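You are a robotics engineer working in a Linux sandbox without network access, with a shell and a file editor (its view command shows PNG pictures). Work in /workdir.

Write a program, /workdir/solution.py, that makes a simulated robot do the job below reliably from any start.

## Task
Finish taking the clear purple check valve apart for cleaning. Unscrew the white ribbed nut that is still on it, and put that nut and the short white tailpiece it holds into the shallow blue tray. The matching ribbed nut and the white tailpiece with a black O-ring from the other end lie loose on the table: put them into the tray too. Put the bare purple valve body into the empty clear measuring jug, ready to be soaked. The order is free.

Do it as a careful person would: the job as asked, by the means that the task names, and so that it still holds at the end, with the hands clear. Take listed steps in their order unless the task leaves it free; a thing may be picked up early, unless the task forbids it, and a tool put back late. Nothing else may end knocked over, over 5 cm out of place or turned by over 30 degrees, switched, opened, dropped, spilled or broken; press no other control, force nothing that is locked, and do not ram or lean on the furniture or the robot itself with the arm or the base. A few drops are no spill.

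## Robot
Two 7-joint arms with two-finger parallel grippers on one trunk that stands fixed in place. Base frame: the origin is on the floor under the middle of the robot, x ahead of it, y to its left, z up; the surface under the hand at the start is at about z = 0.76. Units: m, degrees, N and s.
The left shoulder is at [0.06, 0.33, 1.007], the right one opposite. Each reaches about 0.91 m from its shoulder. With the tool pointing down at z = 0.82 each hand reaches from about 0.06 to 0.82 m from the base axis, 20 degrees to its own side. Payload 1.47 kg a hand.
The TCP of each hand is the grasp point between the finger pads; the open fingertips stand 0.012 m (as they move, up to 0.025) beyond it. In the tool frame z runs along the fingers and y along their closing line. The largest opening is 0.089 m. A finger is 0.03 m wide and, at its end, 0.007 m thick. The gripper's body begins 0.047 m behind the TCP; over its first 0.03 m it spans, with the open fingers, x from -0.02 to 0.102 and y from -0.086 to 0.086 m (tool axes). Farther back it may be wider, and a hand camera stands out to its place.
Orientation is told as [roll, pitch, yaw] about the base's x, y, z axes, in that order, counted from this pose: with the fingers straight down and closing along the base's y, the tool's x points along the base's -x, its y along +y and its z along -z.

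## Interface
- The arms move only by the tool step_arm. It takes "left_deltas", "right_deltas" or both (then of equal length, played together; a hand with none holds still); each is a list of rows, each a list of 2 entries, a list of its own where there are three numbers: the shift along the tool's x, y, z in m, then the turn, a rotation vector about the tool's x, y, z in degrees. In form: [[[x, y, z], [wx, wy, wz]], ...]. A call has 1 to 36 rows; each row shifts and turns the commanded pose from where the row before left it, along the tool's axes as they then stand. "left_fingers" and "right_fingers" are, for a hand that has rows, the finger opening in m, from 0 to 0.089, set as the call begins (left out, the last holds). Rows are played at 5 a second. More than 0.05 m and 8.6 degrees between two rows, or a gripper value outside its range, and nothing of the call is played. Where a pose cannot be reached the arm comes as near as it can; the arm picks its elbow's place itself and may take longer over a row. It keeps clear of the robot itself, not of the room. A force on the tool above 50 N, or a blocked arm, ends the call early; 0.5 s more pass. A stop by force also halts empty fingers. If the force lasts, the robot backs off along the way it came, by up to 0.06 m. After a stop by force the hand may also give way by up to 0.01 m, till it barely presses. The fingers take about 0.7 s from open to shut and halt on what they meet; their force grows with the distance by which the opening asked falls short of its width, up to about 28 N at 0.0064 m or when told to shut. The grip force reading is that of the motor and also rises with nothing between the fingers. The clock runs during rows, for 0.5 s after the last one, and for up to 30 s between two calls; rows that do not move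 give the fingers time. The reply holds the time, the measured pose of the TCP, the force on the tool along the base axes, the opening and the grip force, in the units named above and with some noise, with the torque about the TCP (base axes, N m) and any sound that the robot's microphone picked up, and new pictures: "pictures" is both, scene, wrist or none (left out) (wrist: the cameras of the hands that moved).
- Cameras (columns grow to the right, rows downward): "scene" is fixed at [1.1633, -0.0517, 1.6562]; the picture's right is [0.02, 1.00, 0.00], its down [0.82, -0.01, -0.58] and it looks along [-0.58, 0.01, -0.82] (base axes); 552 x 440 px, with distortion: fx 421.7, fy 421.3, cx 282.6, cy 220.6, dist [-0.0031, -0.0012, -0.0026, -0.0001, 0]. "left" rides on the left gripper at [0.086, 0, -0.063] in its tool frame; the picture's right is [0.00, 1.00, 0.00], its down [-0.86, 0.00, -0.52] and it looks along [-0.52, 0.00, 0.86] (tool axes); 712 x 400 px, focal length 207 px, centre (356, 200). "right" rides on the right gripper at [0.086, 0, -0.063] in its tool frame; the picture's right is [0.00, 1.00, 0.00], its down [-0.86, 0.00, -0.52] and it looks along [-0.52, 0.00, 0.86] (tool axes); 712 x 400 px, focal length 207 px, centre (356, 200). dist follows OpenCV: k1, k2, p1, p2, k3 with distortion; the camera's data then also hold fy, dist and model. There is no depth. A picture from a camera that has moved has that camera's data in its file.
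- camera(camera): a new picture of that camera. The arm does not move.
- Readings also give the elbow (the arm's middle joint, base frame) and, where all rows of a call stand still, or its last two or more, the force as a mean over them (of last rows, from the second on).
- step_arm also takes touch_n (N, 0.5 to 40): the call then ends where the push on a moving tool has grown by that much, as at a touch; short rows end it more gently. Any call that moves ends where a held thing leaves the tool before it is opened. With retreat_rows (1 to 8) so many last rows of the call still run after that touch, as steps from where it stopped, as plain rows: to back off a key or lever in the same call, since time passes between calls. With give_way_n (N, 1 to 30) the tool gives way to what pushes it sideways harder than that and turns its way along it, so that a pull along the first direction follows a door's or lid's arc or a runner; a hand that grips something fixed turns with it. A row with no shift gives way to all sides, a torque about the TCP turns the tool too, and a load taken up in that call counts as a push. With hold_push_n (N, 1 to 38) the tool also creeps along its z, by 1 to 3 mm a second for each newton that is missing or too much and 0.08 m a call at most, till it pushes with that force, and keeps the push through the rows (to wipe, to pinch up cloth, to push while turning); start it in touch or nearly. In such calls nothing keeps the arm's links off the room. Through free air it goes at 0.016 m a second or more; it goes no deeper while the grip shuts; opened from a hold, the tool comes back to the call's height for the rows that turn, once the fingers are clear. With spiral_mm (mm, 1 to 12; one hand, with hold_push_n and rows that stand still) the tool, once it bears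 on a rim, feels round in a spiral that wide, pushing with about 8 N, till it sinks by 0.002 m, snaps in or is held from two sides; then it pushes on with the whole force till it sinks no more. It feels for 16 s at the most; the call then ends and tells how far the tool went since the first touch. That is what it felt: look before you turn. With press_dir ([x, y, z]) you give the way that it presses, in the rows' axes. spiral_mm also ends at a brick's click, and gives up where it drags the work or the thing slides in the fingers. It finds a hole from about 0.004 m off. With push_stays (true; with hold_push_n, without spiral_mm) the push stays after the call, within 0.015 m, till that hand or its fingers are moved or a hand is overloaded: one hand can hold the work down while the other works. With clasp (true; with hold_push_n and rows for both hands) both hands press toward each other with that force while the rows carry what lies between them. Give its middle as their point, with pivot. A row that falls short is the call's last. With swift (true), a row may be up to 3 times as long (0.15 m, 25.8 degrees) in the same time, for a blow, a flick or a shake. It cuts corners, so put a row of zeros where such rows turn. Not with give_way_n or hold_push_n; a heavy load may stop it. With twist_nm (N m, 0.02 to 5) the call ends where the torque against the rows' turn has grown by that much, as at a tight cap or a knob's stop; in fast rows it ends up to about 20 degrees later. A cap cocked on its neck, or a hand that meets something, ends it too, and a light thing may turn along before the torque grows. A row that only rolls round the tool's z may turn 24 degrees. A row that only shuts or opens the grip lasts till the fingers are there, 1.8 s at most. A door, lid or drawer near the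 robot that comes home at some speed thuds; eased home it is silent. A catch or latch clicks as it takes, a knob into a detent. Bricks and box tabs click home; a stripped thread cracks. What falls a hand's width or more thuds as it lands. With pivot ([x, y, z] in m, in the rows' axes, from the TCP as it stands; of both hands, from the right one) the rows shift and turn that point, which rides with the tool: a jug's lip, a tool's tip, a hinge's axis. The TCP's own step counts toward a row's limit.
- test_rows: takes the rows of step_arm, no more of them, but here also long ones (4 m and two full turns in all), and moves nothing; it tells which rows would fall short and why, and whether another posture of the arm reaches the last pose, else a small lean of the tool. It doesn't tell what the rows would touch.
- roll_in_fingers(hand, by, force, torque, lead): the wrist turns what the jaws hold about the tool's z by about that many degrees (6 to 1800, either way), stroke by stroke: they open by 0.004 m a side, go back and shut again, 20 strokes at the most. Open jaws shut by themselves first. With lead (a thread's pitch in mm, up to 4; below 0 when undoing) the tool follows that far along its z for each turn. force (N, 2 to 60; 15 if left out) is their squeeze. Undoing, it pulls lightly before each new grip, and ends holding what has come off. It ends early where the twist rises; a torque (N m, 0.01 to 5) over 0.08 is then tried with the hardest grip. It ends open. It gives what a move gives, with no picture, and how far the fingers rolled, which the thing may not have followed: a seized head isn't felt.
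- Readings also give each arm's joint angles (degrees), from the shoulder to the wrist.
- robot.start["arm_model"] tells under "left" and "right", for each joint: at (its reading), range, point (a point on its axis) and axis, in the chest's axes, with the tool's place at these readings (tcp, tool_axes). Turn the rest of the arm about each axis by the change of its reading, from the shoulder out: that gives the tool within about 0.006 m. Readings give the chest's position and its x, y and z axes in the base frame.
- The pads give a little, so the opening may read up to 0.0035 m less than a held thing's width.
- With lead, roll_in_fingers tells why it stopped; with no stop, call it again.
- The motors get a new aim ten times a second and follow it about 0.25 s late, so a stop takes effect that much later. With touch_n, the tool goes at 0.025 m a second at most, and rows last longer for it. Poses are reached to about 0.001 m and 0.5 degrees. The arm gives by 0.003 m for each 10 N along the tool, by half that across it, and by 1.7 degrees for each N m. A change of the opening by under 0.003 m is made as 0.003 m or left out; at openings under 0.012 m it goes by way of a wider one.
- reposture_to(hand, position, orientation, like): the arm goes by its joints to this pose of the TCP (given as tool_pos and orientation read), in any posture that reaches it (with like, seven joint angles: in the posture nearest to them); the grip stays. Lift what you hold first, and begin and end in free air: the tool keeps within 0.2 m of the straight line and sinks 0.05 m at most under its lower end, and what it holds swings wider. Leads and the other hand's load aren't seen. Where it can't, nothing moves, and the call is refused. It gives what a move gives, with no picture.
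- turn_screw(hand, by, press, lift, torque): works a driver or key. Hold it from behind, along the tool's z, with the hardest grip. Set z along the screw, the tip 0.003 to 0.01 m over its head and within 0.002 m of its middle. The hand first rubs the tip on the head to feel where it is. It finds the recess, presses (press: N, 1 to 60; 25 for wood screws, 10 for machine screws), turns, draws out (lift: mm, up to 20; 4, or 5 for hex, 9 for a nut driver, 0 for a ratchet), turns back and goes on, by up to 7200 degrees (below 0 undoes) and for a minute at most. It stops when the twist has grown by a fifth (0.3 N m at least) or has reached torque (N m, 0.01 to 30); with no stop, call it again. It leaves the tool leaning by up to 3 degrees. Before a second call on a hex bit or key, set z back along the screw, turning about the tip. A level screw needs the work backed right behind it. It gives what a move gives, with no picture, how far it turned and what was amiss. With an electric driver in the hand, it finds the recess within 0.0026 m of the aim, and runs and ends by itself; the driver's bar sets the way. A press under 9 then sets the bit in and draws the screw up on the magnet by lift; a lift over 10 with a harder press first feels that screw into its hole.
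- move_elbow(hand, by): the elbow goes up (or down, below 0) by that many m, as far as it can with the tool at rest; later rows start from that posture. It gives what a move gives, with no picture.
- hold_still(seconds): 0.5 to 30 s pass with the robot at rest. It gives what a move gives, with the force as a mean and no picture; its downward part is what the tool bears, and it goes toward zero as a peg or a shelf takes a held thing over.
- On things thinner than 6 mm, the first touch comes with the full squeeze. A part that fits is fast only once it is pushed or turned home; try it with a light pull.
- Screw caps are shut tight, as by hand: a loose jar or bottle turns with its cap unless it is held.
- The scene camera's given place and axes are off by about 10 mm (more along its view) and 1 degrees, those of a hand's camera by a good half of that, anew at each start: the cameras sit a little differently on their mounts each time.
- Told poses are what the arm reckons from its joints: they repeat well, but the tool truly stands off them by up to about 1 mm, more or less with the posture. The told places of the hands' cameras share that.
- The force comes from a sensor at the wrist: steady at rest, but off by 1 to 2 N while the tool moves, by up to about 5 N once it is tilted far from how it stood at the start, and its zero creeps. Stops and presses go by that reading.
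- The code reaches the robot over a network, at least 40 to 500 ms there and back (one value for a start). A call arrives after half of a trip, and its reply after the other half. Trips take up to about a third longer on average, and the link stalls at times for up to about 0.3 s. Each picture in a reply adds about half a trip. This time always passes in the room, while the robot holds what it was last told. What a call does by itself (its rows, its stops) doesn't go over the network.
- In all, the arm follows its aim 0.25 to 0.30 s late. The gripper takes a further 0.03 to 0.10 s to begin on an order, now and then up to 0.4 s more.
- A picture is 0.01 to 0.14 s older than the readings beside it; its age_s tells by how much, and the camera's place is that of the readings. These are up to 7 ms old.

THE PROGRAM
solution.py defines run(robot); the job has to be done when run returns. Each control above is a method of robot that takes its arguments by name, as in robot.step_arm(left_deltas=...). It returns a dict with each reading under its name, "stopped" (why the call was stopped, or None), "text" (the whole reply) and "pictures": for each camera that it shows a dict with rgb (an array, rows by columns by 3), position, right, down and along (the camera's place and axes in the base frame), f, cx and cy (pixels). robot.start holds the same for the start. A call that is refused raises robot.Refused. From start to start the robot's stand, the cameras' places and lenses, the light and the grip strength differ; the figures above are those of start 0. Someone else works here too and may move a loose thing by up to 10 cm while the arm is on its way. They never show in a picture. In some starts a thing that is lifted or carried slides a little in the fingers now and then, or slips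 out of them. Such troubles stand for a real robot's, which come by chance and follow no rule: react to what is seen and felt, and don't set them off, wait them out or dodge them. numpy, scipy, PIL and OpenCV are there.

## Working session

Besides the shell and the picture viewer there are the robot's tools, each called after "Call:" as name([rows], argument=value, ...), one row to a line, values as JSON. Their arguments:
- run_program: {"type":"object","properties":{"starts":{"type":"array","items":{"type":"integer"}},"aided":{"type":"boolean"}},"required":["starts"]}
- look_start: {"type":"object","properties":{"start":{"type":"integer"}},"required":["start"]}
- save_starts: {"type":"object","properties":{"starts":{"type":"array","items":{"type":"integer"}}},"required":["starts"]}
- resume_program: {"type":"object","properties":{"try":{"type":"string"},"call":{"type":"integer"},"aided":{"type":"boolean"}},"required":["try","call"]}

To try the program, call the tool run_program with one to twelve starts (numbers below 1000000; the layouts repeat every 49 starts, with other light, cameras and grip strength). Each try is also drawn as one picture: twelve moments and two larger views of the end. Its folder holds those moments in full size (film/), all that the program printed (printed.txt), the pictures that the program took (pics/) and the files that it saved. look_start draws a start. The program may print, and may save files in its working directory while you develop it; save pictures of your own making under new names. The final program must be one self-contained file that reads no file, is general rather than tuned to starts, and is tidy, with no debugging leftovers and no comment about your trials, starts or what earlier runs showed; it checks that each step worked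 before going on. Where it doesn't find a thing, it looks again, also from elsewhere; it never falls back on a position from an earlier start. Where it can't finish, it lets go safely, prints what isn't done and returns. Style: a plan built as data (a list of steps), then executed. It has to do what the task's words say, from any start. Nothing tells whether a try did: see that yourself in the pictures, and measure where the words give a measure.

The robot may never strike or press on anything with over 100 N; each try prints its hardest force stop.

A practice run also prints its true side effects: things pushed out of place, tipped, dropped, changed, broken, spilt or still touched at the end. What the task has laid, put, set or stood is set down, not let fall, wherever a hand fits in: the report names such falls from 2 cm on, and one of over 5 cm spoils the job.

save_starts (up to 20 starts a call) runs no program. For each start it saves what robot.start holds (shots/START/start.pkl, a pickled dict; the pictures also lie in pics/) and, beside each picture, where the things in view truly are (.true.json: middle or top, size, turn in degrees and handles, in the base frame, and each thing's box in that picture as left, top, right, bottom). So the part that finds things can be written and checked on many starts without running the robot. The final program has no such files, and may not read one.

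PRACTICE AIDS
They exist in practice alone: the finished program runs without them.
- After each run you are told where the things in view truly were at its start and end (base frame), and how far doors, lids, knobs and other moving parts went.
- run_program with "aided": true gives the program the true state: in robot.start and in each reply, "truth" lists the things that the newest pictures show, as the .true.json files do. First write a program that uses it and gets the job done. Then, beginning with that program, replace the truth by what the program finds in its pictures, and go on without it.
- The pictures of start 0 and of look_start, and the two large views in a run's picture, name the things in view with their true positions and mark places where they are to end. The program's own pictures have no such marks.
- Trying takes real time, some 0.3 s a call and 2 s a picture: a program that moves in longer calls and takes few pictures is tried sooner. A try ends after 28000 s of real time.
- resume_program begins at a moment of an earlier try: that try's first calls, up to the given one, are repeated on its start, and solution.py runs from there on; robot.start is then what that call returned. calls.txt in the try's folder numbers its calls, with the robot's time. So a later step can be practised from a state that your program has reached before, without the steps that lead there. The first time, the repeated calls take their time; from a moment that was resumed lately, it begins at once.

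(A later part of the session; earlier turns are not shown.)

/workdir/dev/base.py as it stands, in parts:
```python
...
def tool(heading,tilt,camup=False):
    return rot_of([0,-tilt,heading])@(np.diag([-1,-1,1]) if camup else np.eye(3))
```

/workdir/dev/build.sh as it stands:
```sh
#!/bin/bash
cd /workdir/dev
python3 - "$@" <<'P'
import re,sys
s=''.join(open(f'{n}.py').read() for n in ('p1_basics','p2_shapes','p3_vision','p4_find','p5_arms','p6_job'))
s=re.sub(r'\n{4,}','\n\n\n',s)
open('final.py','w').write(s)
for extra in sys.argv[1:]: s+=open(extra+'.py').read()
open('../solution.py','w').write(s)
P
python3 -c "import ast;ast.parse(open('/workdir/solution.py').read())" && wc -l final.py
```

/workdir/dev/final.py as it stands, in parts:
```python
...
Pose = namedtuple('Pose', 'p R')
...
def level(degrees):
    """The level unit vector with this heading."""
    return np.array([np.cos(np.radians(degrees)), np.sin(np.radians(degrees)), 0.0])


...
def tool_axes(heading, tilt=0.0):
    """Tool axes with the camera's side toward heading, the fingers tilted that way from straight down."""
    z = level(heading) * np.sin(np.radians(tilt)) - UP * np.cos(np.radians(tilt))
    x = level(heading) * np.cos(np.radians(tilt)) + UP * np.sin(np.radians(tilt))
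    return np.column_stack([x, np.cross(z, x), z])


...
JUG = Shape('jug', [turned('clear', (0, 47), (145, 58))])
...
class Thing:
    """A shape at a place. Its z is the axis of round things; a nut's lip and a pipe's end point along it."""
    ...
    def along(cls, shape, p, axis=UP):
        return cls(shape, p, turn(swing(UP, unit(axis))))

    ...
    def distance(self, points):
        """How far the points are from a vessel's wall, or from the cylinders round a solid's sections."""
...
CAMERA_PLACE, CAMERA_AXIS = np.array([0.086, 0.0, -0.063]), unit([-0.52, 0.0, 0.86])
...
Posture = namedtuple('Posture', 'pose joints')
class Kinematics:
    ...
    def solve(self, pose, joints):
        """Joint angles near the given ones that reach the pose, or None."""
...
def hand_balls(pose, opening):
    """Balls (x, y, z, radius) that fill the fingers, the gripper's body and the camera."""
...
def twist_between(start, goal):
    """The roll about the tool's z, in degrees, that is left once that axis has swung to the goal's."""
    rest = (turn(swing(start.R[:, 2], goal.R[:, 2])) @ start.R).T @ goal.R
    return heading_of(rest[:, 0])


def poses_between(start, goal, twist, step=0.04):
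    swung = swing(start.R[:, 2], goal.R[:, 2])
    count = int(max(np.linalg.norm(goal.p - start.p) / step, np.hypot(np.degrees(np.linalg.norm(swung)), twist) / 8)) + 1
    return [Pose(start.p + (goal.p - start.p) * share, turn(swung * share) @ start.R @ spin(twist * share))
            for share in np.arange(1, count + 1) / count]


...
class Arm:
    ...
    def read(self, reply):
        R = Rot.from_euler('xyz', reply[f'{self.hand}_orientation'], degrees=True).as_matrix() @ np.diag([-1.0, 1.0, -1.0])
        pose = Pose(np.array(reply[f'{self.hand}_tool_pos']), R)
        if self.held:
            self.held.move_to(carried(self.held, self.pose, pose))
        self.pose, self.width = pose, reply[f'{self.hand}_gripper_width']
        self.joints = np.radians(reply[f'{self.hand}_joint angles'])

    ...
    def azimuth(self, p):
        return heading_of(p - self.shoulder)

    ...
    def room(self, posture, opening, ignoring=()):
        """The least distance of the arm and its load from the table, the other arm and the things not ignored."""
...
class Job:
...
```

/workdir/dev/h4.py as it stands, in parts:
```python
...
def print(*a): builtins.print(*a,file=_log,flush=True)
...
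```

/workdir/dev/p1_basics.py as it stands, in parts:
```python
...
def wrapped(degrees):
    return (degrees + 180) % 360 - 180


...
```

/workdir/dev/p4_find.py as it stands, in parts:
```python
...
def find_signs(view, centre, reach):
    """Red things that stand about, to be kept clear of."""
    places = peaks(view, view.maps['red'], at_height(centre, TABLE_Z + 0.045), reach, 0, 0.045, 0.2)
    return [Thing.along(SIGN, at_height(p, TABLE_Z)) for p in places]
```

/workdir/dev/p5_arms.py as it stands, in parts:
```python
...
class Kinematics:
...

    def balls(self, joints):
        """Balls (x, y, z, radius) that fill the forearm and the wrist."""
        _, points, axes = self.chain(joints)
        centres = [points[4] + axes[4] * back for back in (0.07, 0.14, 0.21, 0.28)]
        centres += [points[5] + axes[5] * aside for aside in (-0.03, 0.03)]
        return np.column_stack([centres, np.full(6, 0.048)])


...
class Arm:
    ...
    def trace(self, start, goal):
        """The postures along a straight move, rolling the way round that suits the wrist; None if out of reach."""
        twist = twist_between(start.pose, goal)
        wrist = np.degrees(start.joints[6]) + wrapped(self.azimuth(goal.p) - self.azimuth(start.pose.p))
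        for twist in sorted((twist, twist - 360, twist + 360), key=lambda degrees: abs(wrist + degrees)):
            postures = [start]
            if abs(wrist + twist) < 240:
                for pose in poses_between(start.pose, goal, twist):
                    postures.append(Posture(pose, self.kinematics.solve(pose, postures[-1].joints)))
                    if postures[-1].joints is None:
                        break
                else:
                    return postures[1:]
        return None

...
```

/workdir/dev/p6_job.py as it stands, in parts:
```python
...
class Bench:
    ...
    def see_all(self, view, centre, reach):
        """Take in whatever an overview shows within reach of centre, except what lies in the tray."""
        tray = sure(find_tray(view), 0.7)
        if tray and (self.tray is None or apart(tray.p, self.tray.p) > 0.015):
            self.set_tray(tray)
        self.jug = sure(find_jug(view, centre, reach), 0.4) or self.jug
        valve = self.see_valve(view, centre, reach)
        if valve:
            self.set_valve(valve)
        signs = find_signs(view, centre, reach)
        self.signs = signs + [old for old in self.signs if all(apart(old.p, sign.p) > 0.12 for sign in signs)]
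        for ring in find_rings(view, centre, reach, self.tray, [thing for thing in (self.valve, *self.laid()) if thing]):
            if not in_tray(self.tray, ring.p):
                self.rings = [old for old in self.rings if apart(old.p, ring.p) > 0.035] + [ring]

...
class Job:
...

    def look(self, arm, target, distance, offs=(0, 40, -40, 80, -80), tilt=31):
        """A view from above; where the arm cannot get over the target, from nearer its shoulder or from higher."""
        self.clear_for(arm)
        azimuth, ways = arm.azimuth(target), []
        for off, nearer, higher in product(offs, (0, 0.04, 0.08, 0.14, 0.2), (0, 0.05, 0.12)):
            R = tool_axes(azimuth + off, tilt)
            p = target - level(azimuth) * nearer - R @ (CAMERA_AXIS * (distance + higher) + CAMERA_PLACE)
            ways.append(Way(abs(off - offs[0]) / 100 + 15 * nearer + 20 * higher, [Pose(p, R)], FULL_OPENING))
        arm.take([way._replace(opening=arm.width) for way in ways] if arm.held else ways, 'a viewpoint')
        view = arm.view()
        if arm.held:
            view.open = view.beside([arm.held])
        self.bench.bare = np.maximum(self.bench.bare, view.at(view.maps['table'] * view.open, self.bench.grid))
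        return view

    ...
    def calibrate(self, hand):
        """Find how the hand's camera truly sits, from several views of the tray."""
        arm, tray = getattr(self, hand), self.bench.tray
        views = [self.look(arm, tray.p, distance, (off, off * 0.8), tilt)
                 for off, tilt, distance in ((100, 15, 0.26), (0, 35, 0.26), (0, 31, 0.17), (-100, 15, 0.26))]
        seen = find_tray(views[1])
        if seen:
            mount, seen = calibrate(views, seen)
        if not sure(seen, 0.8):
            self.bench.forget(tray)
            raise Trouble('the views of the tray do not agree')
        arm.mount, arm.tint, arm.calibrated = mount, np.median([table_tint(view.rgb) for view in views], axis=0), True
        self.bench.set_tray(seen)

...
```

```bash
cd /workdir/dev && wc -l p?_*.py; cat > t10.py <<'E'
exec(open('final.py').read())
jug=Thing.along(JUG,[0,0,0.76])
for tilt in (35,45,55,60,65):
  s=''
  for nearer in (0,0.01,0.023):
    for z in np.arange(0.87,0.95,0.001):
        B=hand_balls(Pose(np.array([-nearer,0,z]),tool_axes(0,tilt)),0.059)
        if (jug.distance(B[:,:3])-B[:,3]).min()>0.0005: break
    s+=f' {z:.3f}'
  print(tilt,s)
E
python3 t10.py
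```

```text
  102 p1_basics.py
  136 p2_shapes.py
  235 p3_vision.py
  120 p4_find.py
  254 p5_arms.py
  612 p6_job.py
 1459 total
35  0.891 0.895 0.903
45  0.897 0.899 0.906
55  0.902 0.903 0.910
60  0.904 0.906 0.911
65  0.907 0.908 0.913
```

Call:
run_program(starts=[0], aided=true)

```text
start 0: the program ran to its end; ended at 294 s after 163 calls; force stops 0; side effects: none; picture: runs/011_start0/film.png
truly, at the start (base frame, m): clear check valve middle [0.674, 0.05, 0.791], turned -24.0 degrees; outlet tailpiece middle [0.641, -0.023, 0.791], turned 156.0 degrees; blue parts tray middle [0.59, -0.15, 0.77], turned -90.0 degrees; inlet tailpiece middle [0.5, 0.05, 0.776], turned -90.0 degrees; parts tray top [0.59, -0.15, 0.764], turned -90.0 degrees; inlet union nut middle [0.47, -0.05, 0.774], turned -90.0 degrees; measuring jug middle [0.915, 0.0, 0.832], turned 0.0 degrees; inlet o-ring middle [0.5, 0.05, 0.791], turned -90.0 degrees
truly, at the end (base frame, m): clear check valve middle [0.5, 0.063, 0.823], turned 1.0 degrees; outlet tailpiece middle [0.5, 0.063, 0.903], turned -179.0 degrees; blue parts tray middle [0.59, -0.15, 0.77], turned -90.0 degrees; inlet tailpiece middle [0.562, -0.203, 0.78], turned -87.0 degrees; parts tray top [0.59, -0.15, 0.764], turned -90.0 degrees; inlet union nut middle [0.569, -0.128, 0.778], turned -102.0 degrees; measuring jug middle [0.915, 0.0, 0.832], turned 0.0 degrees; outlet union nut middle [0.5, 0.063, 0.885], turned 1.0 degrees; inlet o-ring middle [0.562, -0.203, 0.795], turned -87.0 degrees
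truly, parts that move: desk sign back leaf turns from -20 (shut) to 0 (open) degrees: 0 at the start, 0 to 0 on the way, 0 at the end; valve flap turns from 0 (shut) to 50 (open) degrees: -0 at the start, -0 to -0 on the way, -0 at the end
Trouble on the way to "the left camera is calibrated": the left arm has no clear way to a viewpoint
Trouble on the way to "the left camera is calibrated": the left arm has no clear way to a viewpoint
Trouble on the way to "the left camera is calibrated": the left arm has no clear way to a viewpoint
Trouble on the way to "the valve is held while its nut is on it": the valve is not where it was seen
Trouble on the way to "the valve is held while its nut is on it": the valve is not where it was seen
Trouble on the way to "the valve is held while its nut is on it": the valve is not where it was seen
Trouble on the way to "the valve is held while its nut is on it": the valve is not where it was seen
Trouble on the way to "the valve is held while its nut is on it": the valve is not where it was seen
Trouble on the way to "the valve is held while its nut is on it": the valve is not where it was seen
Trouble on the way to "the valve is held while its nut is on it": the valve is not where it was seen
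Trouble on the way to "the valve is held while its nut is on it": the valve is not where it was seen
Not done: the left camera is calibrated
Not done: the valve is held while its nut is on it
Not done: the nut is unscrewed and laid in the tray
Not done: the tailpiece is lifted off and laid in the tray
Not done: the bare body is in the jug
```

```bash
cd /workdir/runs/011_start0 && cut -c1-200 log.txt | head -150
```

```text
STEP the tray, the jug, the valve and its loose parts are found t=0 cpu=0
   #1 pic 1 left
   see_all 
        tray [0.596 -0.141 0.760] tilt 0 s=0.98 ERR [6.4 8.6 0.0] (0)
        jug [0.908 0.007 0.760] tilt 0 s=0.77 ERR [7.5 6.9 0.0] (0)
        valve [0.680 0.056 0.791] tilt 90 s=0.61 ERR [6.5 6.4 0.0] (90)
        tailpiece [0.512 0.055 0.776] tilt 0 s=0.85 ERR [12.2 4.7 0.0] (0)
        nut [0.477 -0.044 0.774] tilt 0 s=0.80 ERR [7.3 6.5 0.5] (0)
        signs []
STEP the left camera is calibrated t=0 cpu=1
   #2 t5.4 r n16 [0.2999 -0.4001 1.1005] h60 t0 F [0.3 -0.3 0.2] T [0.03 0.04 0.01] w 0.0888 [22 -49 -21 130 -16 96 -54]  
   take its parking place cost 0.00 room 328.0
TROUBLE Trouble('the left arm has no clear way to a viewpoint')
STEP the left camera is calibrated t=5.4 cpu=2
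TROUBLE Trouble('the left arm has no clear way to a viewpoint')
STEP the left camera is calibrated t=5.4 cpu=2
TROUBLE Trouble('the left arm has no clear way to a viewpoint')
STEP the right camera is calibrated t=5.4 cpu=3
   #3 t10.4 l n16 [0.2995 0.4000 1.0998] h-60 t0 F [-0.1 -0.1 -0.1] T [0.01 -0.02 0.00] w 0.0888 [6 -46 -13 131 -9 94 -64]  
   take its parking place cost 0.00 room 328.0
   #4 t14.1 r n11 [0.5930 -0.1364 0.9272] h120 t15 F [-0.1 -0.6 0.2] T [0.08 -0.02 -0.01] w 0.0888 [39 26 -31 92 29 72 -120]  
   take a viewpoint cost 0.00 room 126.8
   #5 pic 2 right
   #6 t18.4 r n13 [0.5477 -0.1585 0.9181] h20 t35 F [-0.2 -0.7 0.1] T [0.09 -0.03 0.06] w 0.0888 [54 -2 -36 144 -8 2 6]  
   take a viewpoint cost 0.00 room 121.7
   #7 pic 3 right
   #8 t20.6 r n2 [0.4824 -0.1809 0.8810] h19 t31 F [-0.4 -0.6 0.3] T [0.08 -0.02 0.04] w 0.0888 [46 -9 -33 155 -35 2 27]  
   take a viewpoint cost 2.20 room 94.6
   #9 pic 4 right
   #10 t24.3 r n13 [0.5973 -0.1475 0.9263] h-81 t15 F [0.1 -0.1 0.4] T [0.02 -0.01 -0.01] w 0.0888 [50 27 -31 93 -1 67 102]  
   take a viewpoint cost 0.00 room 132.2
   #11 pic 5 right
      calibrate [1.8 -3.9 0.3 7.5 -2.0 3.8] tray [0.590 -0.151 0.760] tilt 0 s=0.92 ERR [-0.2 -0.5 0.0] (0)
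STEP every nut that is off the valve lies in the tray t=24.3 cpu=4
   #12 t29.6 r n20 [0.4669 -0.0827 0.8763] h74 t31 F [-0.4 -1.0 -0.1] T [0.13 -0.05 -0.01] w 0.0888 [34 0 -7 140 53 29 -93]  
   take a viewpoint cost 0.40 room 78.9
   #13 pic 6 right
   look_for_ring nut [0.470 -0.051 0.774] tilt 0 s=1.00 ERR [0.4 -0.6 0.5] (0)
   #14 t32.3 r n7 [0.4703 -0.0501 0.8464] h34 t0 F [-0.1 -0.3 0.1] T [0.05 -0.02 -0.01] w 0.0888 [48 14 -15 120 5 45 -4]  
   take the nut cost 0.00 room 13.8
   #15 pic 7 right
      refit nut [0.470 -0.051 0.774] tilt 0 s=0.73 ERR [0.3 -1.2 0.5] (0) by [-0.1 -0.6 0.0]
   #16 t35.6 r n12 [0.4702 -0.0521 0.7862] h34 t0 F [0.2 -0.1 0.5] T [0.00 0.03 0.01] w 0.0888 [47 21 -13 123 8 37 -6]  
   #17 t37.4 r n1 [0.4699 -0.0522 0.7864] h34 t0 F [0.0 -0.4 0.2] T [0.04 0.00 0.02] w 0.062 [46 21 -13 122 8 37 -6]  
   #18 t39.1 r n5 [0.4700 -0.0520 0.8359] h34 t0 F [0.1 -0.1 -0.5] T [0.01 0.00 0.01] w 0.062 [47 16 -13 121 5 44 -4]  
   #19 t40.6 r n4 [0.5674 -0.1276 0.8383] h22 t0 F [-0.3 0.3 0.1] T [-0.04 -0.05 0.00] w 0.062 [37 24 -17 109 9 49 -7]  
   take a place in the tray cost -0.09 room 4.3
      moved inlet union nut [0.47, -0.05, 0.774] -> [0.569, -0.128, 0.826] 0
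   #20 pic 8 right
   see_load nut [0.568 -0.127 0.826] tilt 0 s=0.73 ERR [-1.0 1.3 0.4] (0) sup 0.35
      refit tray [0.591 -0.151 0.760] tilt 0 s=0.94 ERR [0.7 -1.1 0.0] (0) by [0.9 -0.6 0.0]
   #21 t41.8 r n1 [0.5683 -0.1298 0.8374] h22 t0 F [0.0 0.0 -0.2] T [-0.01 0.01 0.01] w 0.062 [37 24 -17 108 10 49 -7]  
   take a place in the tray cost -0.74 room 4.3
   #22 t43.6 r n6 [0.5677 -0.1290 0.8097] h21 t0 F [0.2 0.0 -0.2] T [-0.01 0.04 0.01] w 0.062 [38 27 -19 109 12 46 -8]  
   #23 t46.3 r n11 [0.5681 -0.1286 0.7903] h22 t0 F [0.3 -0.2 0.6] T [0.04 -0.01 0.00] w 0.062 [38 30 -18 110 13 43 -9] STOP 
   #24 t47.9 r n1 [0.5671 -0.1286 0.7903] h22 t0 F [0.2 -0.1 0.4] T [0.00 0.03 0.00] w 0.07 [38 29 -18 110 13 43 -9]  
   #25 t49.2 r n3 [0.5672 -0.1288 0.8452] h22 t0 F [-0.1 0.0 0.2] T [0.00 -0.02 0.01] w 0.07 [39 24 -19 108 10 50 -7]  
   #26 t51.4 r n7 [0.5699 -0.1861 0.8813] h58 t31 F [-0.6 -0.8 0.0] T [0.07 -0.09 -0.01] w 0.0888 [17 8 -6 129 50 31 -89]  
   take a viewpoint cost 0.40 room 76.8
      moved inlet union nut [0.569, -0.128, 0.826] -> [0.569, -0.128, 0.778] 0
   #27 pic 9 right
      refit tray [0.590 -0.151 0.760] tilt 0 s=0.97 ERR [0.1 -0.6 0.0] (0) by [-0.5 0.4 0.0]
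      refit nut [0.569 -0.129 0.778] tilt 0 s=1.00 ERR [0.1 -0.9 0.4] (0) by [1.0 -1.5 0.0]
   see_tray 
        tray [0.590 -0.151 0.760] tilt 0 s=0.97 ERR [0.1 -0.6 0.0] (0)
        tailpiece [0.512 0.055 0.776] tilt 0 s=0.85 ERR [12.2 4.7 0.0] (0)
        nut [0.569 -0.129 0.778] tilt 0 s=1.00 ERR [0.1 -0.9 0.4] (0)
STEP every tailpiece that is off the valve lies in the tray t=51.4 cpu=5
   #28 t53.7 r n6 [0.5050 0.0149 0.8775] h80 t31 F [-0.5 -0.5 0.3] T [0.05 -0.06 -0.01] w 0.0888 [28 14 5 122 45 30 -84]  
   take a viewpoint cost 0.40 room 82.3
   #29 pic 10 right
   look_for_ring tailpiece [0.500 0.049 0.776] tilt 0 s=1.00 ERR [0.1 -0.9 0.0] (0)
   #30 t56.3 r n7 [0.5001 0.0492 0.8620] h41 t1 F [-0.1 -0.2 0.3] T [0.02 -0.03 0.01] w 0.0748 [52 28 -13 99 8 54 -5]  
   take the tailpiece cost 0.00 room 24.3
   #31 pic 11 right
      refit tailpiece [0.500 0.049 0.776] tilt 0 s=0.84 ERR [0.2 -0.9 0.0] (0) by [0.1 -0.1 0.0]
   #32 t59.8 r n13 [0.4999 0.0489 0.8006] h41 t0 F [-0.4 -0.2 0.1] T [0.03 -0.06 0.01] w 0.0748 [51 33 -12 100 9 48 -6]  
   #33 t61.6 r n1 [0.4997 0.0490 0.8006] h41 t0 F [-0.3 -0.3 0.3] T [0.05 -0.05 0.02] w 0.0492 [51 33 -12 100 9 48 -6]  
   #34 t63.3 r n5 [0.4997 0.0491 0.8513] h41 t0 F [-0.2 -0.1 -0.5] T [0.00 -0.05 0.01] w 0.0492 [51 29 -12 98 8 54 -5]  
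   #35 t65.6 r n7 [0.5627 -0.2035 0.8523] h44 t0 F [-0.2 -0.4 0.1] T [0.05 -0.05 0.01] w 0.0492 [33 18 -20 115 8 49 -36]  
   take a place in the tray cost -0.40 room 7.7
      moved inlet tailpiece [0.5, 0.05, 0.776] -> [0.563, -0.203, 0.823] 0
   #36 pic 12 right
   see_load tailpiece [0.563 -0.203 0.823] tilt 1 s=0.84 ERR [0.3 -0.5 0.1] (0) sup 0.84
      refit tray [0.590 -0.150 0.760] tilt 0 s=0.92 ERR [0.3 -0.3 0.0] (0) by [0.1 0.3 0.0]
   #37 t66.8 r n1 [0.5615 -0.2031 0.8566] h45 t1 F [0.1 0.1 0.1] T [-0.02 0.00 0.01] w 0.0492 [33 17 -20 115 8 48 -36]  
   take a place in the tray cost -0.41 room 7.7
   #38 t68.6 r n6 [0.5611 -0.2037 0.8287] h44 t0 F [-0.3 0.0 0.1] T [0.00 -0.04 0.02] w 0.0492 [32 20 -19 117 10 44 -37]  
   #39 t71.3 r n12 [0.5617 -0.2032 0.8099] h44 t0 F [0.0 -0.2 0.3] T [0.03 0.01 0.02] w 0.0492 [32 22 -18 117 11 42 -38] STOP 
   #40 t72.4 r n1 [0.5620 -0.2045 0.8099] h44 t0 F [0.1 0.1 0.5] T [-0.02 0.01 0.02] w 0.0572 [31 23 -18 116 11 43 -38]  
   #41 t73.6 r n3 [0.5613 -0.2039 0.8641] h44 t0 F [-0.4 -0.1 0.2] T [0.01 -0.05 0.01] w 0.0572 [32 17 -19 115 8 50 -35]  
   #42 t75.4 r n5 [0.5692 -0.1850 0.8823] h59 t31 F [-0.7 -0.7 0.3] T [0.06 -0.08 -0.02] w 0.0888 [20 8 -9 128 50 32 -88]  
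   take a viewpoint cost 0.40 room 71.5
      moved inlet tailpiece [0.563, -0.203, 0.823] -> [0.562, -0.203, 0.78] 0
   #43 pic 13 right
      refit tray [0.590 -0.150 0.760] tilt 0 s=0.89 ERR [0.1 -0.5 0.0] (0) by [-0.1 -0.1 0.0]
      refit nut [0.569 -0.129 0.778] tilt 0 s=1.00 ERR [0.1 -0.8 0.4] (0) by [-0.0 -0.1 0.0]
      refit tailpiece [0.563 -0.203 0.781] tilt 0 s=0.98 ERR [0.5 -0.4 0.7] (0) by [0.2 -0.3 0.0]
   see_tray 
        tray [0.590 -0.150 0.760] tilt 0 s=0.89 ERR [0.1 -0.5 0.0] (0)
        nut [0.569 -0.129 0.778] tilt 0 s=1.00 ERR [0.1 -0.8 0.4] (0)
        tailpiece [0.563 -0.203 0.781] tilt 0 s=0.98 ERR [0.5 -0.4 0.7] (0)
STEP the valve stands on its bare end t=75.4 cpu=6
   #44 t78.7 r n11 [0.2984 -0.4006 1.0985] h60 t1 F [0.1 0.5 0.2] T [-0.05 0.00 0.01] w 0.0888 [2 -46 -11 132 -8 93 -66]  
   take its parking place cost 0.00 room 328.0
   #45 t82.1 l n13 [0.6435 0.0727 0.9635] h-24 t31 F [2.1 0.1 0.1] T [-0.02 0.26 -0.06] w 0.0888 [16 15 8 112 -5 23 4]  
   take a viewpoint cost 0.00 room 131.4
   #46 pic 14 left
   see_all 
        tray [0.590 -0.150 0.760] tilt 0 s=0.89 ERR [0.1 -0.5 0.0] (0)
        jug [0.908 0.007 0.760] tilt 0 s=0.77 ERR [7.5 6.9 0.0] (0)
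        valve [0.666 0.047 0.791] tilt 90 s=0.73 ERR [-8.4 -3.0 0.0] (90)
        nut [0.569 -0.129 0.778] tilt 0 s=1.00 ERR [0.1 -0.8 0.4] (0)
        tailpiece [0.563 -0.203 0.781] tilt 0 s=0.98 ERR [0.5 -0.4 0.7] (0)
        signs []
   #47 t86.4 l n12 [0.6691 0.0537 0.8596] h-115 t0 F [-0.1 0.1 -0.8] T [-0.02 0.00 0.00] w 0.0888 [11 48 22 67 -17 68 -82]  
   take the valve cost 0.50 room 23.0
   #48 pic 15 left
      refit valve [0.672 0.056 0.791] tilt 90 s=0.49 ERR [-1.6 5.6 0.0] (90) by [6.8 8.6 0.0]
   #49 t87.6 l n1 [0.6754 0.0624 0.8585] h-114 t0 F [0.3 0.1 -0.2] T [-0.02 0.05 0.00] w 0.0888 [11 49 22 66 -17 68 -82]  
   #50 t90.8 l n13 [0.6758 0.0626 0.7957] h-114 t0 F [0.3 0.2 -0.3] T [-0.04 0.05 0.00] w 0.0888 [11 53 20 69 -19 61 -81]  
   #51 t92.6 l n1 [0.6757 0.0626 0.7955] h-114 t0 F [0.3 0.0 0.2] T [0.02 0.06 0.01] w 0.0612 [11 53 20 69 -19 61 -81]  
   #52 t94.3 l n5 [0.6758 0.0621 0.8459] h-114 t0 F [-0.1 0.1 -2.6] T [0.06 -0.04 0.00] w 0.0608 [11 50 21 67 -18 67 -82]  
   #53 t97.6 l n12 [0.5000 0.0653 0.8569] h-90 t90 F [4.4 -1.4 2.0] T [0.64 0.03 -0.66] w 0.0608 [-61 76 69 127 41 35 -138]  
   take a free place cost 0.00 room 5.0
      moved clear check valve [0.674, 0.05, 0.791] -> [0.501, 0.06, 0.871] 2
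      moved outlet tailpiece [0.641, -0.023, 0.791] -> [0.502, 0.057, 0.951] 178
      moved outlet union nut [0.649, -0.006, 0.791] -> [0.502, 0.058, 0.932] 2
   #54 pic 16 left
   see_load valve [0.500 0.061 0.865] tilt 1 s=0.49 ERR [-1.2 0.9 -6.3] (2) sup 0.32
   #55 t98.9 l n1 [0.5002 0.0643 0.8550] h-90 t90 F [4.5 -1.5 2.3] T [0.68 0.04 -0.68] w 0.0608 [-60 76 69 127 41 35 -138]  
   take a free place cost 0.00 room 5.0
   #56 t100.3 l n4 [0.5004 0.0646 0.8359] h-89 t90 F [4.6 -1.6 2.3] T [0.69 0.05 -0.68] w 0.0608 [-60 78 67 126 40 34 -139]  
   #57 t103.2 l n15 [0.4998 0.0649 0.8146] h-90 t90 F [4.3 -1.4 2.4] T [0.69 0.04 -0.64] w 0.0608 [-58 80 64 124 39 35 -140] STOP 
   #58 t104.5 l n1 [0.4999 0.0649 0.8145] h-90 t90 F [4.2 -1.6 4.9] T [0.72 0.04 -0.62] w 0.0888 [-58 80 64 124 39 35 -140]  
   #59 t105.8 l n3 [0.4995 0.1193 0.8148] h-90 t90 F [4.0 -1.9 4.7] T [0.68 0.04 -0.60] w 0.0888 [-64 76 62 125 36 43 -138]  
STEP the valve is held while its nut is on it t=105.8 cpu=8
   #60 t106.6 l n1 [0.4998 0.1195 0.8153] h-90 t90 F [4.6 -2.7 6.8] T [0.87 0.08 -0.66] w 0.0888 [-64 76 62 124 35 43 -139]  
   take the valve cost 0.00 room 14.3
      moved clear check valve [0.501, 0.06, 0.871] -> [0.5, 0.063, 0.823] 0
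      moved outlet tailpiece [0.502, 0.057, 0.951] -> [0.5, 0.063, 0.903] 180
      moved outlet union nut [0.502, 0.058, 0.932] -> [0.5, 0.063, 0.885] 0
   #61 pic 17 left
      refit valve [0.497 0.066 0.822] tilt 0 s=0.30 ERR [-3.2 3.3 -0.7] (0) by [-2.8 6.0 0.0]
TROUBLE Trouble('the valve is not where it was seen')
   #62 t107.8 l n1 [0.4998 0.1194 0.8151] h-90 t90 F [4.3 -1.8 7.3] T [0.88 0.08 -0.62] w 0.0888 [-64 76 62 124 35 43 -139]  
   #63 t109.0 l n3 [0.4995 0.1743 0.8153] h-90 t90 F [4.6 -3.5 8.1] T [0.83 0.08 -0.63] w 0.0888 [-70 74 60 123 32 51 -137]  
STEP the tray, the jug, the valve and its loose parts are found t=109.0 cpu=8
   #64 t109.9 l n1 [0.4995 0.1743 0.8153] h-90 t90 F [3.9 -2.9 7.8] T [0.83 0.10 -0.56] w 0.0888 [-70 74 60 123 32 51 -137]  
   #65 t111.2 l n3 [0.4988 0.2287 0.8148] h-90 t90 F [4.4 -3.8 8.2] T [0.84 0.08 -0.61] w 0.0888 [-74 71 57 120 29 59 -135]  
```

View /workdir/runs/011_start0/film.png

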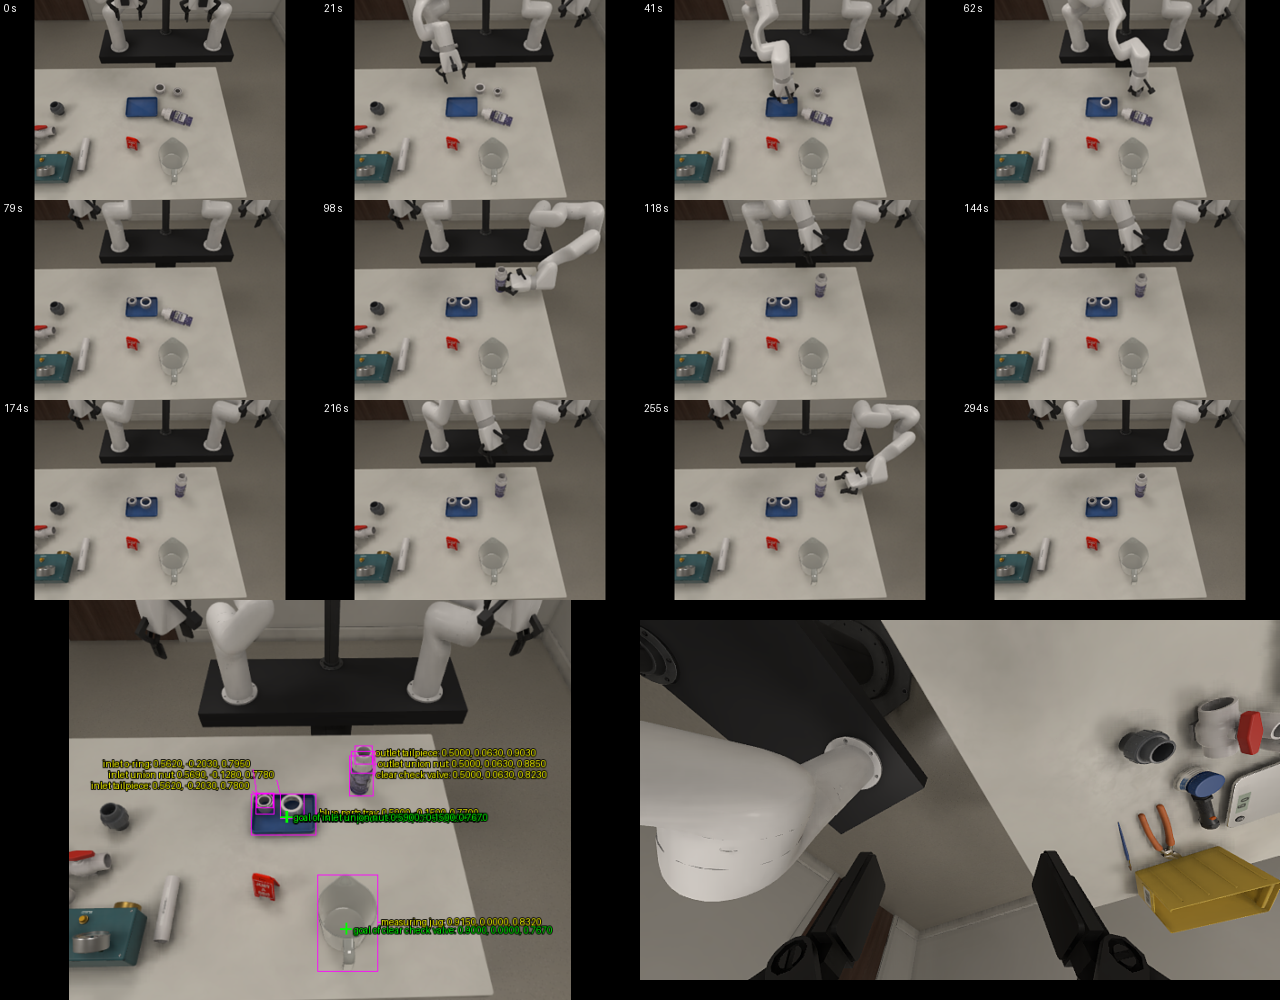

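```bash
cd /workdir/dev && cat > t11.py <<'E'
exec(open('final.py').read())
import pickle
np.set_printoptions(precision=3,suppress=True)
class R: pass
r=R(); r.start=pickle.load(open(f'/workdir/shots/0/start.pkl','rb')); job=Job(r); b=job.bench
arm=job.left
target=np.array([0.596,-0.141,0.76]); az=arm.azimuth(target)
for nearer in (0,0.04,0.08,0.14,0.2):
    Rr=tool_axes(az+100,15); p=target-level(az)*nearer-Rr@(CAMERA_AXIS*0.26+CAMERA_PLACE); g=Pose(p,Rr)
    tw=twist_between(arm.pose,g); q=arm.joints
    for i,P in enumerate(poses_between(arm.pose,g,tw)):
        q2=arm.kinematics.solve(P,q)
        if q2 is None: break
        q=q2
    print(nearer,tw,i,q2 is None,np.degrees(q), arm.room(Posture(g,None),0.089), arm.room(Posture(g,q),0.089))
E
python3 t11.py
```

```text
0 121.2012194816417 8 True [ 164.405  -43.745  -91.555   84.185  -49.801   97.812 -172.   ] 0.15090111576312484 0.07126065902728149
0.04 121.2012194816417 9 True [ 166.222  -59.278  -78.249   85.002  -65.735  108.786 -172.   ] 0.12327574375380679 0.07880992806007202
0.08 121.2012194816417 9 True [ 159.952  -53.947  -79.388   91.415  -59.345  103.836 -172.   ] 0.10035168625957075 0.08873291861160536
0.14 121.2012194816417 10 True [ 160.719  -68.113  -68.444   97.135  -70.422  114.608 -172.   ] 0.06524531846303808 0.06524531846303808
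0.2 121.2012194816417 11 True [ 165.708  -86.042  -55.799  104.073  -82.18   130.989 -172.   ] 0.04435588581106368 0.04435588581106368
```

```bash
cd /workdir/runs/011_start0 && sed -n 150,215p log.txt | cut -c1-170 | grep -v "^        "; cd /workdir/dev; python3 - <<'E'
s=open('p5_arms.py').read()
s=s.replace("""        wrist = np.degrees(start.joints[6]) + wrapped(""","""        wrist = self.kinematics.roll_of(start.joints) + wrapped(""")
s=s.replace('''    def balls(self, joints):
        """Balls (x, y, z, radius) that fill the forearm''','''    def roll_of(self, joints):
        """How many degrees the last joint stands rolled about the tool's z."""
        return np.degrees(joints[6]) * np.sign(self.axes[6] @ self.tool.R[:, 2])

    def balls(self, joints):
        """Balls (x, y, z, radius) that fill the forearm''')
open('p5_arms.py','w').write(s)
s=open('p6_job.py').read()
s=s.replace("offs=(0, 40, -40, 80, -80), tilt=31)","offs=(35, 0, -35, 70, -70), tilt=31)")
s=s.replace("R = tool_axes(azimuth + off, tilt)\n            p = target","R = tool_axes(azimuth - off * arm.side, tilt)\n            p = target")
s=s.replace("((100, 15, 0.26), (0, 35, 0.26), (0, 31, 0.17), (-100, 15, 0.26))","((-100, 15, 0.26), (-30, 35, 0.26), (35, 31, 0.17), (100, 15, 0.26))")
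s=s.replace("find_signs(view, centre, reach)\n","find_signs(view, centre, reach + 0.1)\n")
open('p6_job.py','w').write(s)
E
./build.sh footer
```

```text
   #65 t111.2 l n3 [0.4988 0.2287 0.8148] h-90 t90 F [4.4 -3.8 8.2] T [0.84 0.08 -0.61] w 0.0888 [-74 71 57 120 29 59 -135]  
   #66 t114.2 l n12 [0.2994 0.4020 1.0975] h-60 t0 F [0.3 0.0 0.3] T [-0.01 0.04 0.00] w 0.0888 [-147 53 153 130 -21 99 -47]  
   take its parking place cost 0.00 room 328.0
   #67 t117.5 r n12 [0.4695 0.0343 1.0216] h42 t31 F [-0.9 -0.5 0.7] T [0.03 -0.09 -0.01] w 0.0888 [9 -7 32 127 7 29 -5]  
   take a viewpoint cost 0.00 room 232.5
   #68 pic 18 right
   see_all 
   #69 t120.8 r n4 [0.5844 -0.0207 1.0223] h30 t31 F [-0.6 -0.5 0.6] T [0.02 -0.03 0.01] w 0.0888 [4 6 27 114 -5 30 4]  
   take a viewpoint cost 0.00 room 216.4
   #70 pic 19 right
   see_all 
STEP the valve is held while its nut is on it t=120.8 cpu=9
   #71 t125.7 r n13 [0.3008 -0.4013 1.0983] h60 t0 F [-0.1 0.1 0.5] T [-0.03 -0.03 0.00] w 0.0888 [-5 -44 -7 132 -4 92 -71]  
   take its parking place cost 0.00 room 328.0
   #72 t128.0 l n4 [0.3889 0.2756 1.0977] h-60 t0 F [0.3 0.2 -0.4] T [-0.04 0.06 0.00] w 0.0888 [-133 32 153 121 -14 88 -36]  
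   #73 t131.8 l n12 [0.4994 0.1216 0.8170] h-90 t90 F [4.5 -1.5 4.4] T [0.64 0.03 -0.68] w 0.0888 [-71 88 66 126 16 38 -125]  
   take the valve cost 0.00 room 15.5
   #74 pic 20 left
      refit valve [0.497 0.066 0.824] tilt 0 s=0.29 ERR [-2.9 2.8 0.5] (0) by [-2.7 3.6 0.0]
TROUBLE Trouble('the valve is not where it was seen')
   #75 t133.7 l n1 [0.4992 0.1204 0.8156] h-89 t90 F [4.2 -1.4 4.5] T [0.65 0.04 -0.63] w 0.0888 [-71 88 66 126 16 38 -125]  
   #76 t134.9 l n3 [0.4985 0.1760 0.8163] h-90 t90 F [4.5 -1.5 4.8] T [0.71 0.04 -0.64] w 0.0888 [-76 84 64 124 16 46 -125]  
STEP the tray, the jug, the valve and its loose parts are found t=134.9 cpu=10
   #77 t135.8 l n1 [0.4987 0.1757 0.8162] h-90 t90 F [4.5 -1.5 4.6] T [0.67 0.04 -0.66] w 0.0888 [-76 84 64 124 16 46 -125]  
   #78 t137.1 l n3 [0.4982 0.2308 0.8162] h-90 t90 F [4.3 -1.6 4.7] T [0.69 0.04 -0.63] w 0.0888 [-81 82 63 121 14 54 -124]  
   #79 t140.3 l n12 [0.2988 0.3990 1.0993] h-60 t0 F [0.3 0.1 -0.2] T [-0.01 0.05 0.00] w 0.0888 [-145 54 153 130 -22 99 -46]  
   take its parking place cost 0.00 room 328.0
   #80 t143.6 r n12 [0.4702 0.0351 1.0211] h42 t31 F [-0.4 -0.5 0.6] T [0.03 -0.03 0.01] w 0.0888 [-1 -8 42 126 10 29 -7]  
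   take a viewpoint cost 0.00 room 233.0
   #81 pic 21 right
   see_all 
   #82 t146.2 r n4 [0.5867 -0.0213 1.0216] h31 t31 F [-0.7 -0.5 0.2] T [0.04 -0.09 0.00] w 0.0888 [-6 7 38 113 -8 30 5]  
   take a viewpoint cost 0.00 room 196.7
   #83 pic 22 right
   see_all 
STEP the valve is held while its nut is on it t=146.2 cpu=11
   #84 t150.4 r n13 [0.2970 -0.3970 1.1002] h60 t1 F [-0.5 0.0 0.8] T [-0.01 -0.07 0.00] w 0.0888 [-13 -45 -2 132 -1 93 -74]  
   take its parking place cost 0.00 room 328.0
   #85 t151.9 l n4 [0.3898 0.2739 1.1001] h-60 t0 F [0.4 0.5 0.3] T [-0.06 0.05 0.00] w 0.0888 [-136 31 155 121 -13 88 -37]  
   #86 t155.0 l n12 [0.4980 0.1198 0.8160] h-89 t90 F [4.9 -1.9 7.1] T [0.94 -0.04 -0.72] w 0.0888 [-69 84 65 126 23 39 -130]  
1461 final.py
```

Call:
run_program(starts=[0], aided=true)

```text
start 0: the program ran to its end; ended at 525 s after 298 calls; force stops 0; side effects: none; picture: runs/012_start0/film.png
truly, at the start (base frame, m): clear check valve middle [0.674, 0.05, 0.791], turned -24.0 degrees; outlet tailpiece middle [0.641, -0.023, 0.791], turned 156.0 degrees; blue parts tray middle [0.59, -0.15, 0.77], turned -90.0 degrees; inlet tailpiece middle [0.5, 0.05, 0.776], turned -90.0 degrees; parts tray top [0.59, -0.15, 0.764], turned -90.0 degrees; inlet union nut middle [0.47, -0.05, 0.774], turned -90.0 degrees; measuring jug middle [0.915, 0.0, 0.832], turned 0.0 degrees; inlet o-ring middle [0.5, 0.05, 0.791], turned -90.0 degrees
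truly, at the end (base frame, m): clear check valve middle [0.895, 0.003, 0.827], turned 49.0 degrees; outlet tailpiece middle [0.618, -0.096, 0.78], turned 28.0 degrees; blue parts tray middle [0.589, -0.15, 0.77], turned -90.0 degrees; inlet tailpiece middle [0.561, -0.204, 0.78], turned -87.0 degrees; parts tray top [0.589, -0.15, 0.764], turned -90.0 degrees; inlet union nut middle [0.569, -0.125, 0.778], turned -86.0 degrees; measuring jug middle [0.91, 0.003, 0.832], turned -2.0 degrees; outlet union nut middle [0.441, 0.18, 0.774], turned 85.0 degrees; inlet o-ring middle [0.561, -0.204, 0.795], turned -87.0 degrees
truly, parts that move: desk sign back leaf turns from -20 (shut) to 0 (open) degrees: 0 at the start, 0 to 0 on the way, 0 at the end; valve flap turns from 0 (shut) to 50 (open) degrees: -0 at the start, -0 to -0 on the way, -0 at the end
Trouble on the way to "the nut is unscrewed and laid in the tray": the right arm has no clear way to a place in the tray
Trouble on the way to "every nut that is off the valve lies in the tray": the right arm has no clear way to a place in the tray
Trouble on the way to "every nut that is off the valve lies in the tray": the right arm has no clear way to a place in the tray
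Trouble on the way to "every nut that is off the valve lies in the tray": the right arm has no clear way to a place in the tray
Trouble on the way to "every nut that is off the valve lies in the tray": the right arm has no clear way to a place in the tray
Trouble on the way to "every nut that is off the valve lies in the tray": the right arm has no clear way to a place in the tray
Trouble on the way to "every nut that is off the valve lies in the tray": the right arm has no clear way to a place in the tray
Trouble on the way to "every nut that is off the valve lies in the tray": the right arm has no clear way to a place in the tray
Trouble on the way to "every nut that is off the valve lies in the tray": the right arm has no clear way to a place in the tray
Trouble on the way to "every nut that is off the valve lies in the tray": the right arm has no clear way to a place in the tray
Not done: every nut that is off the valve lies in the tray
```

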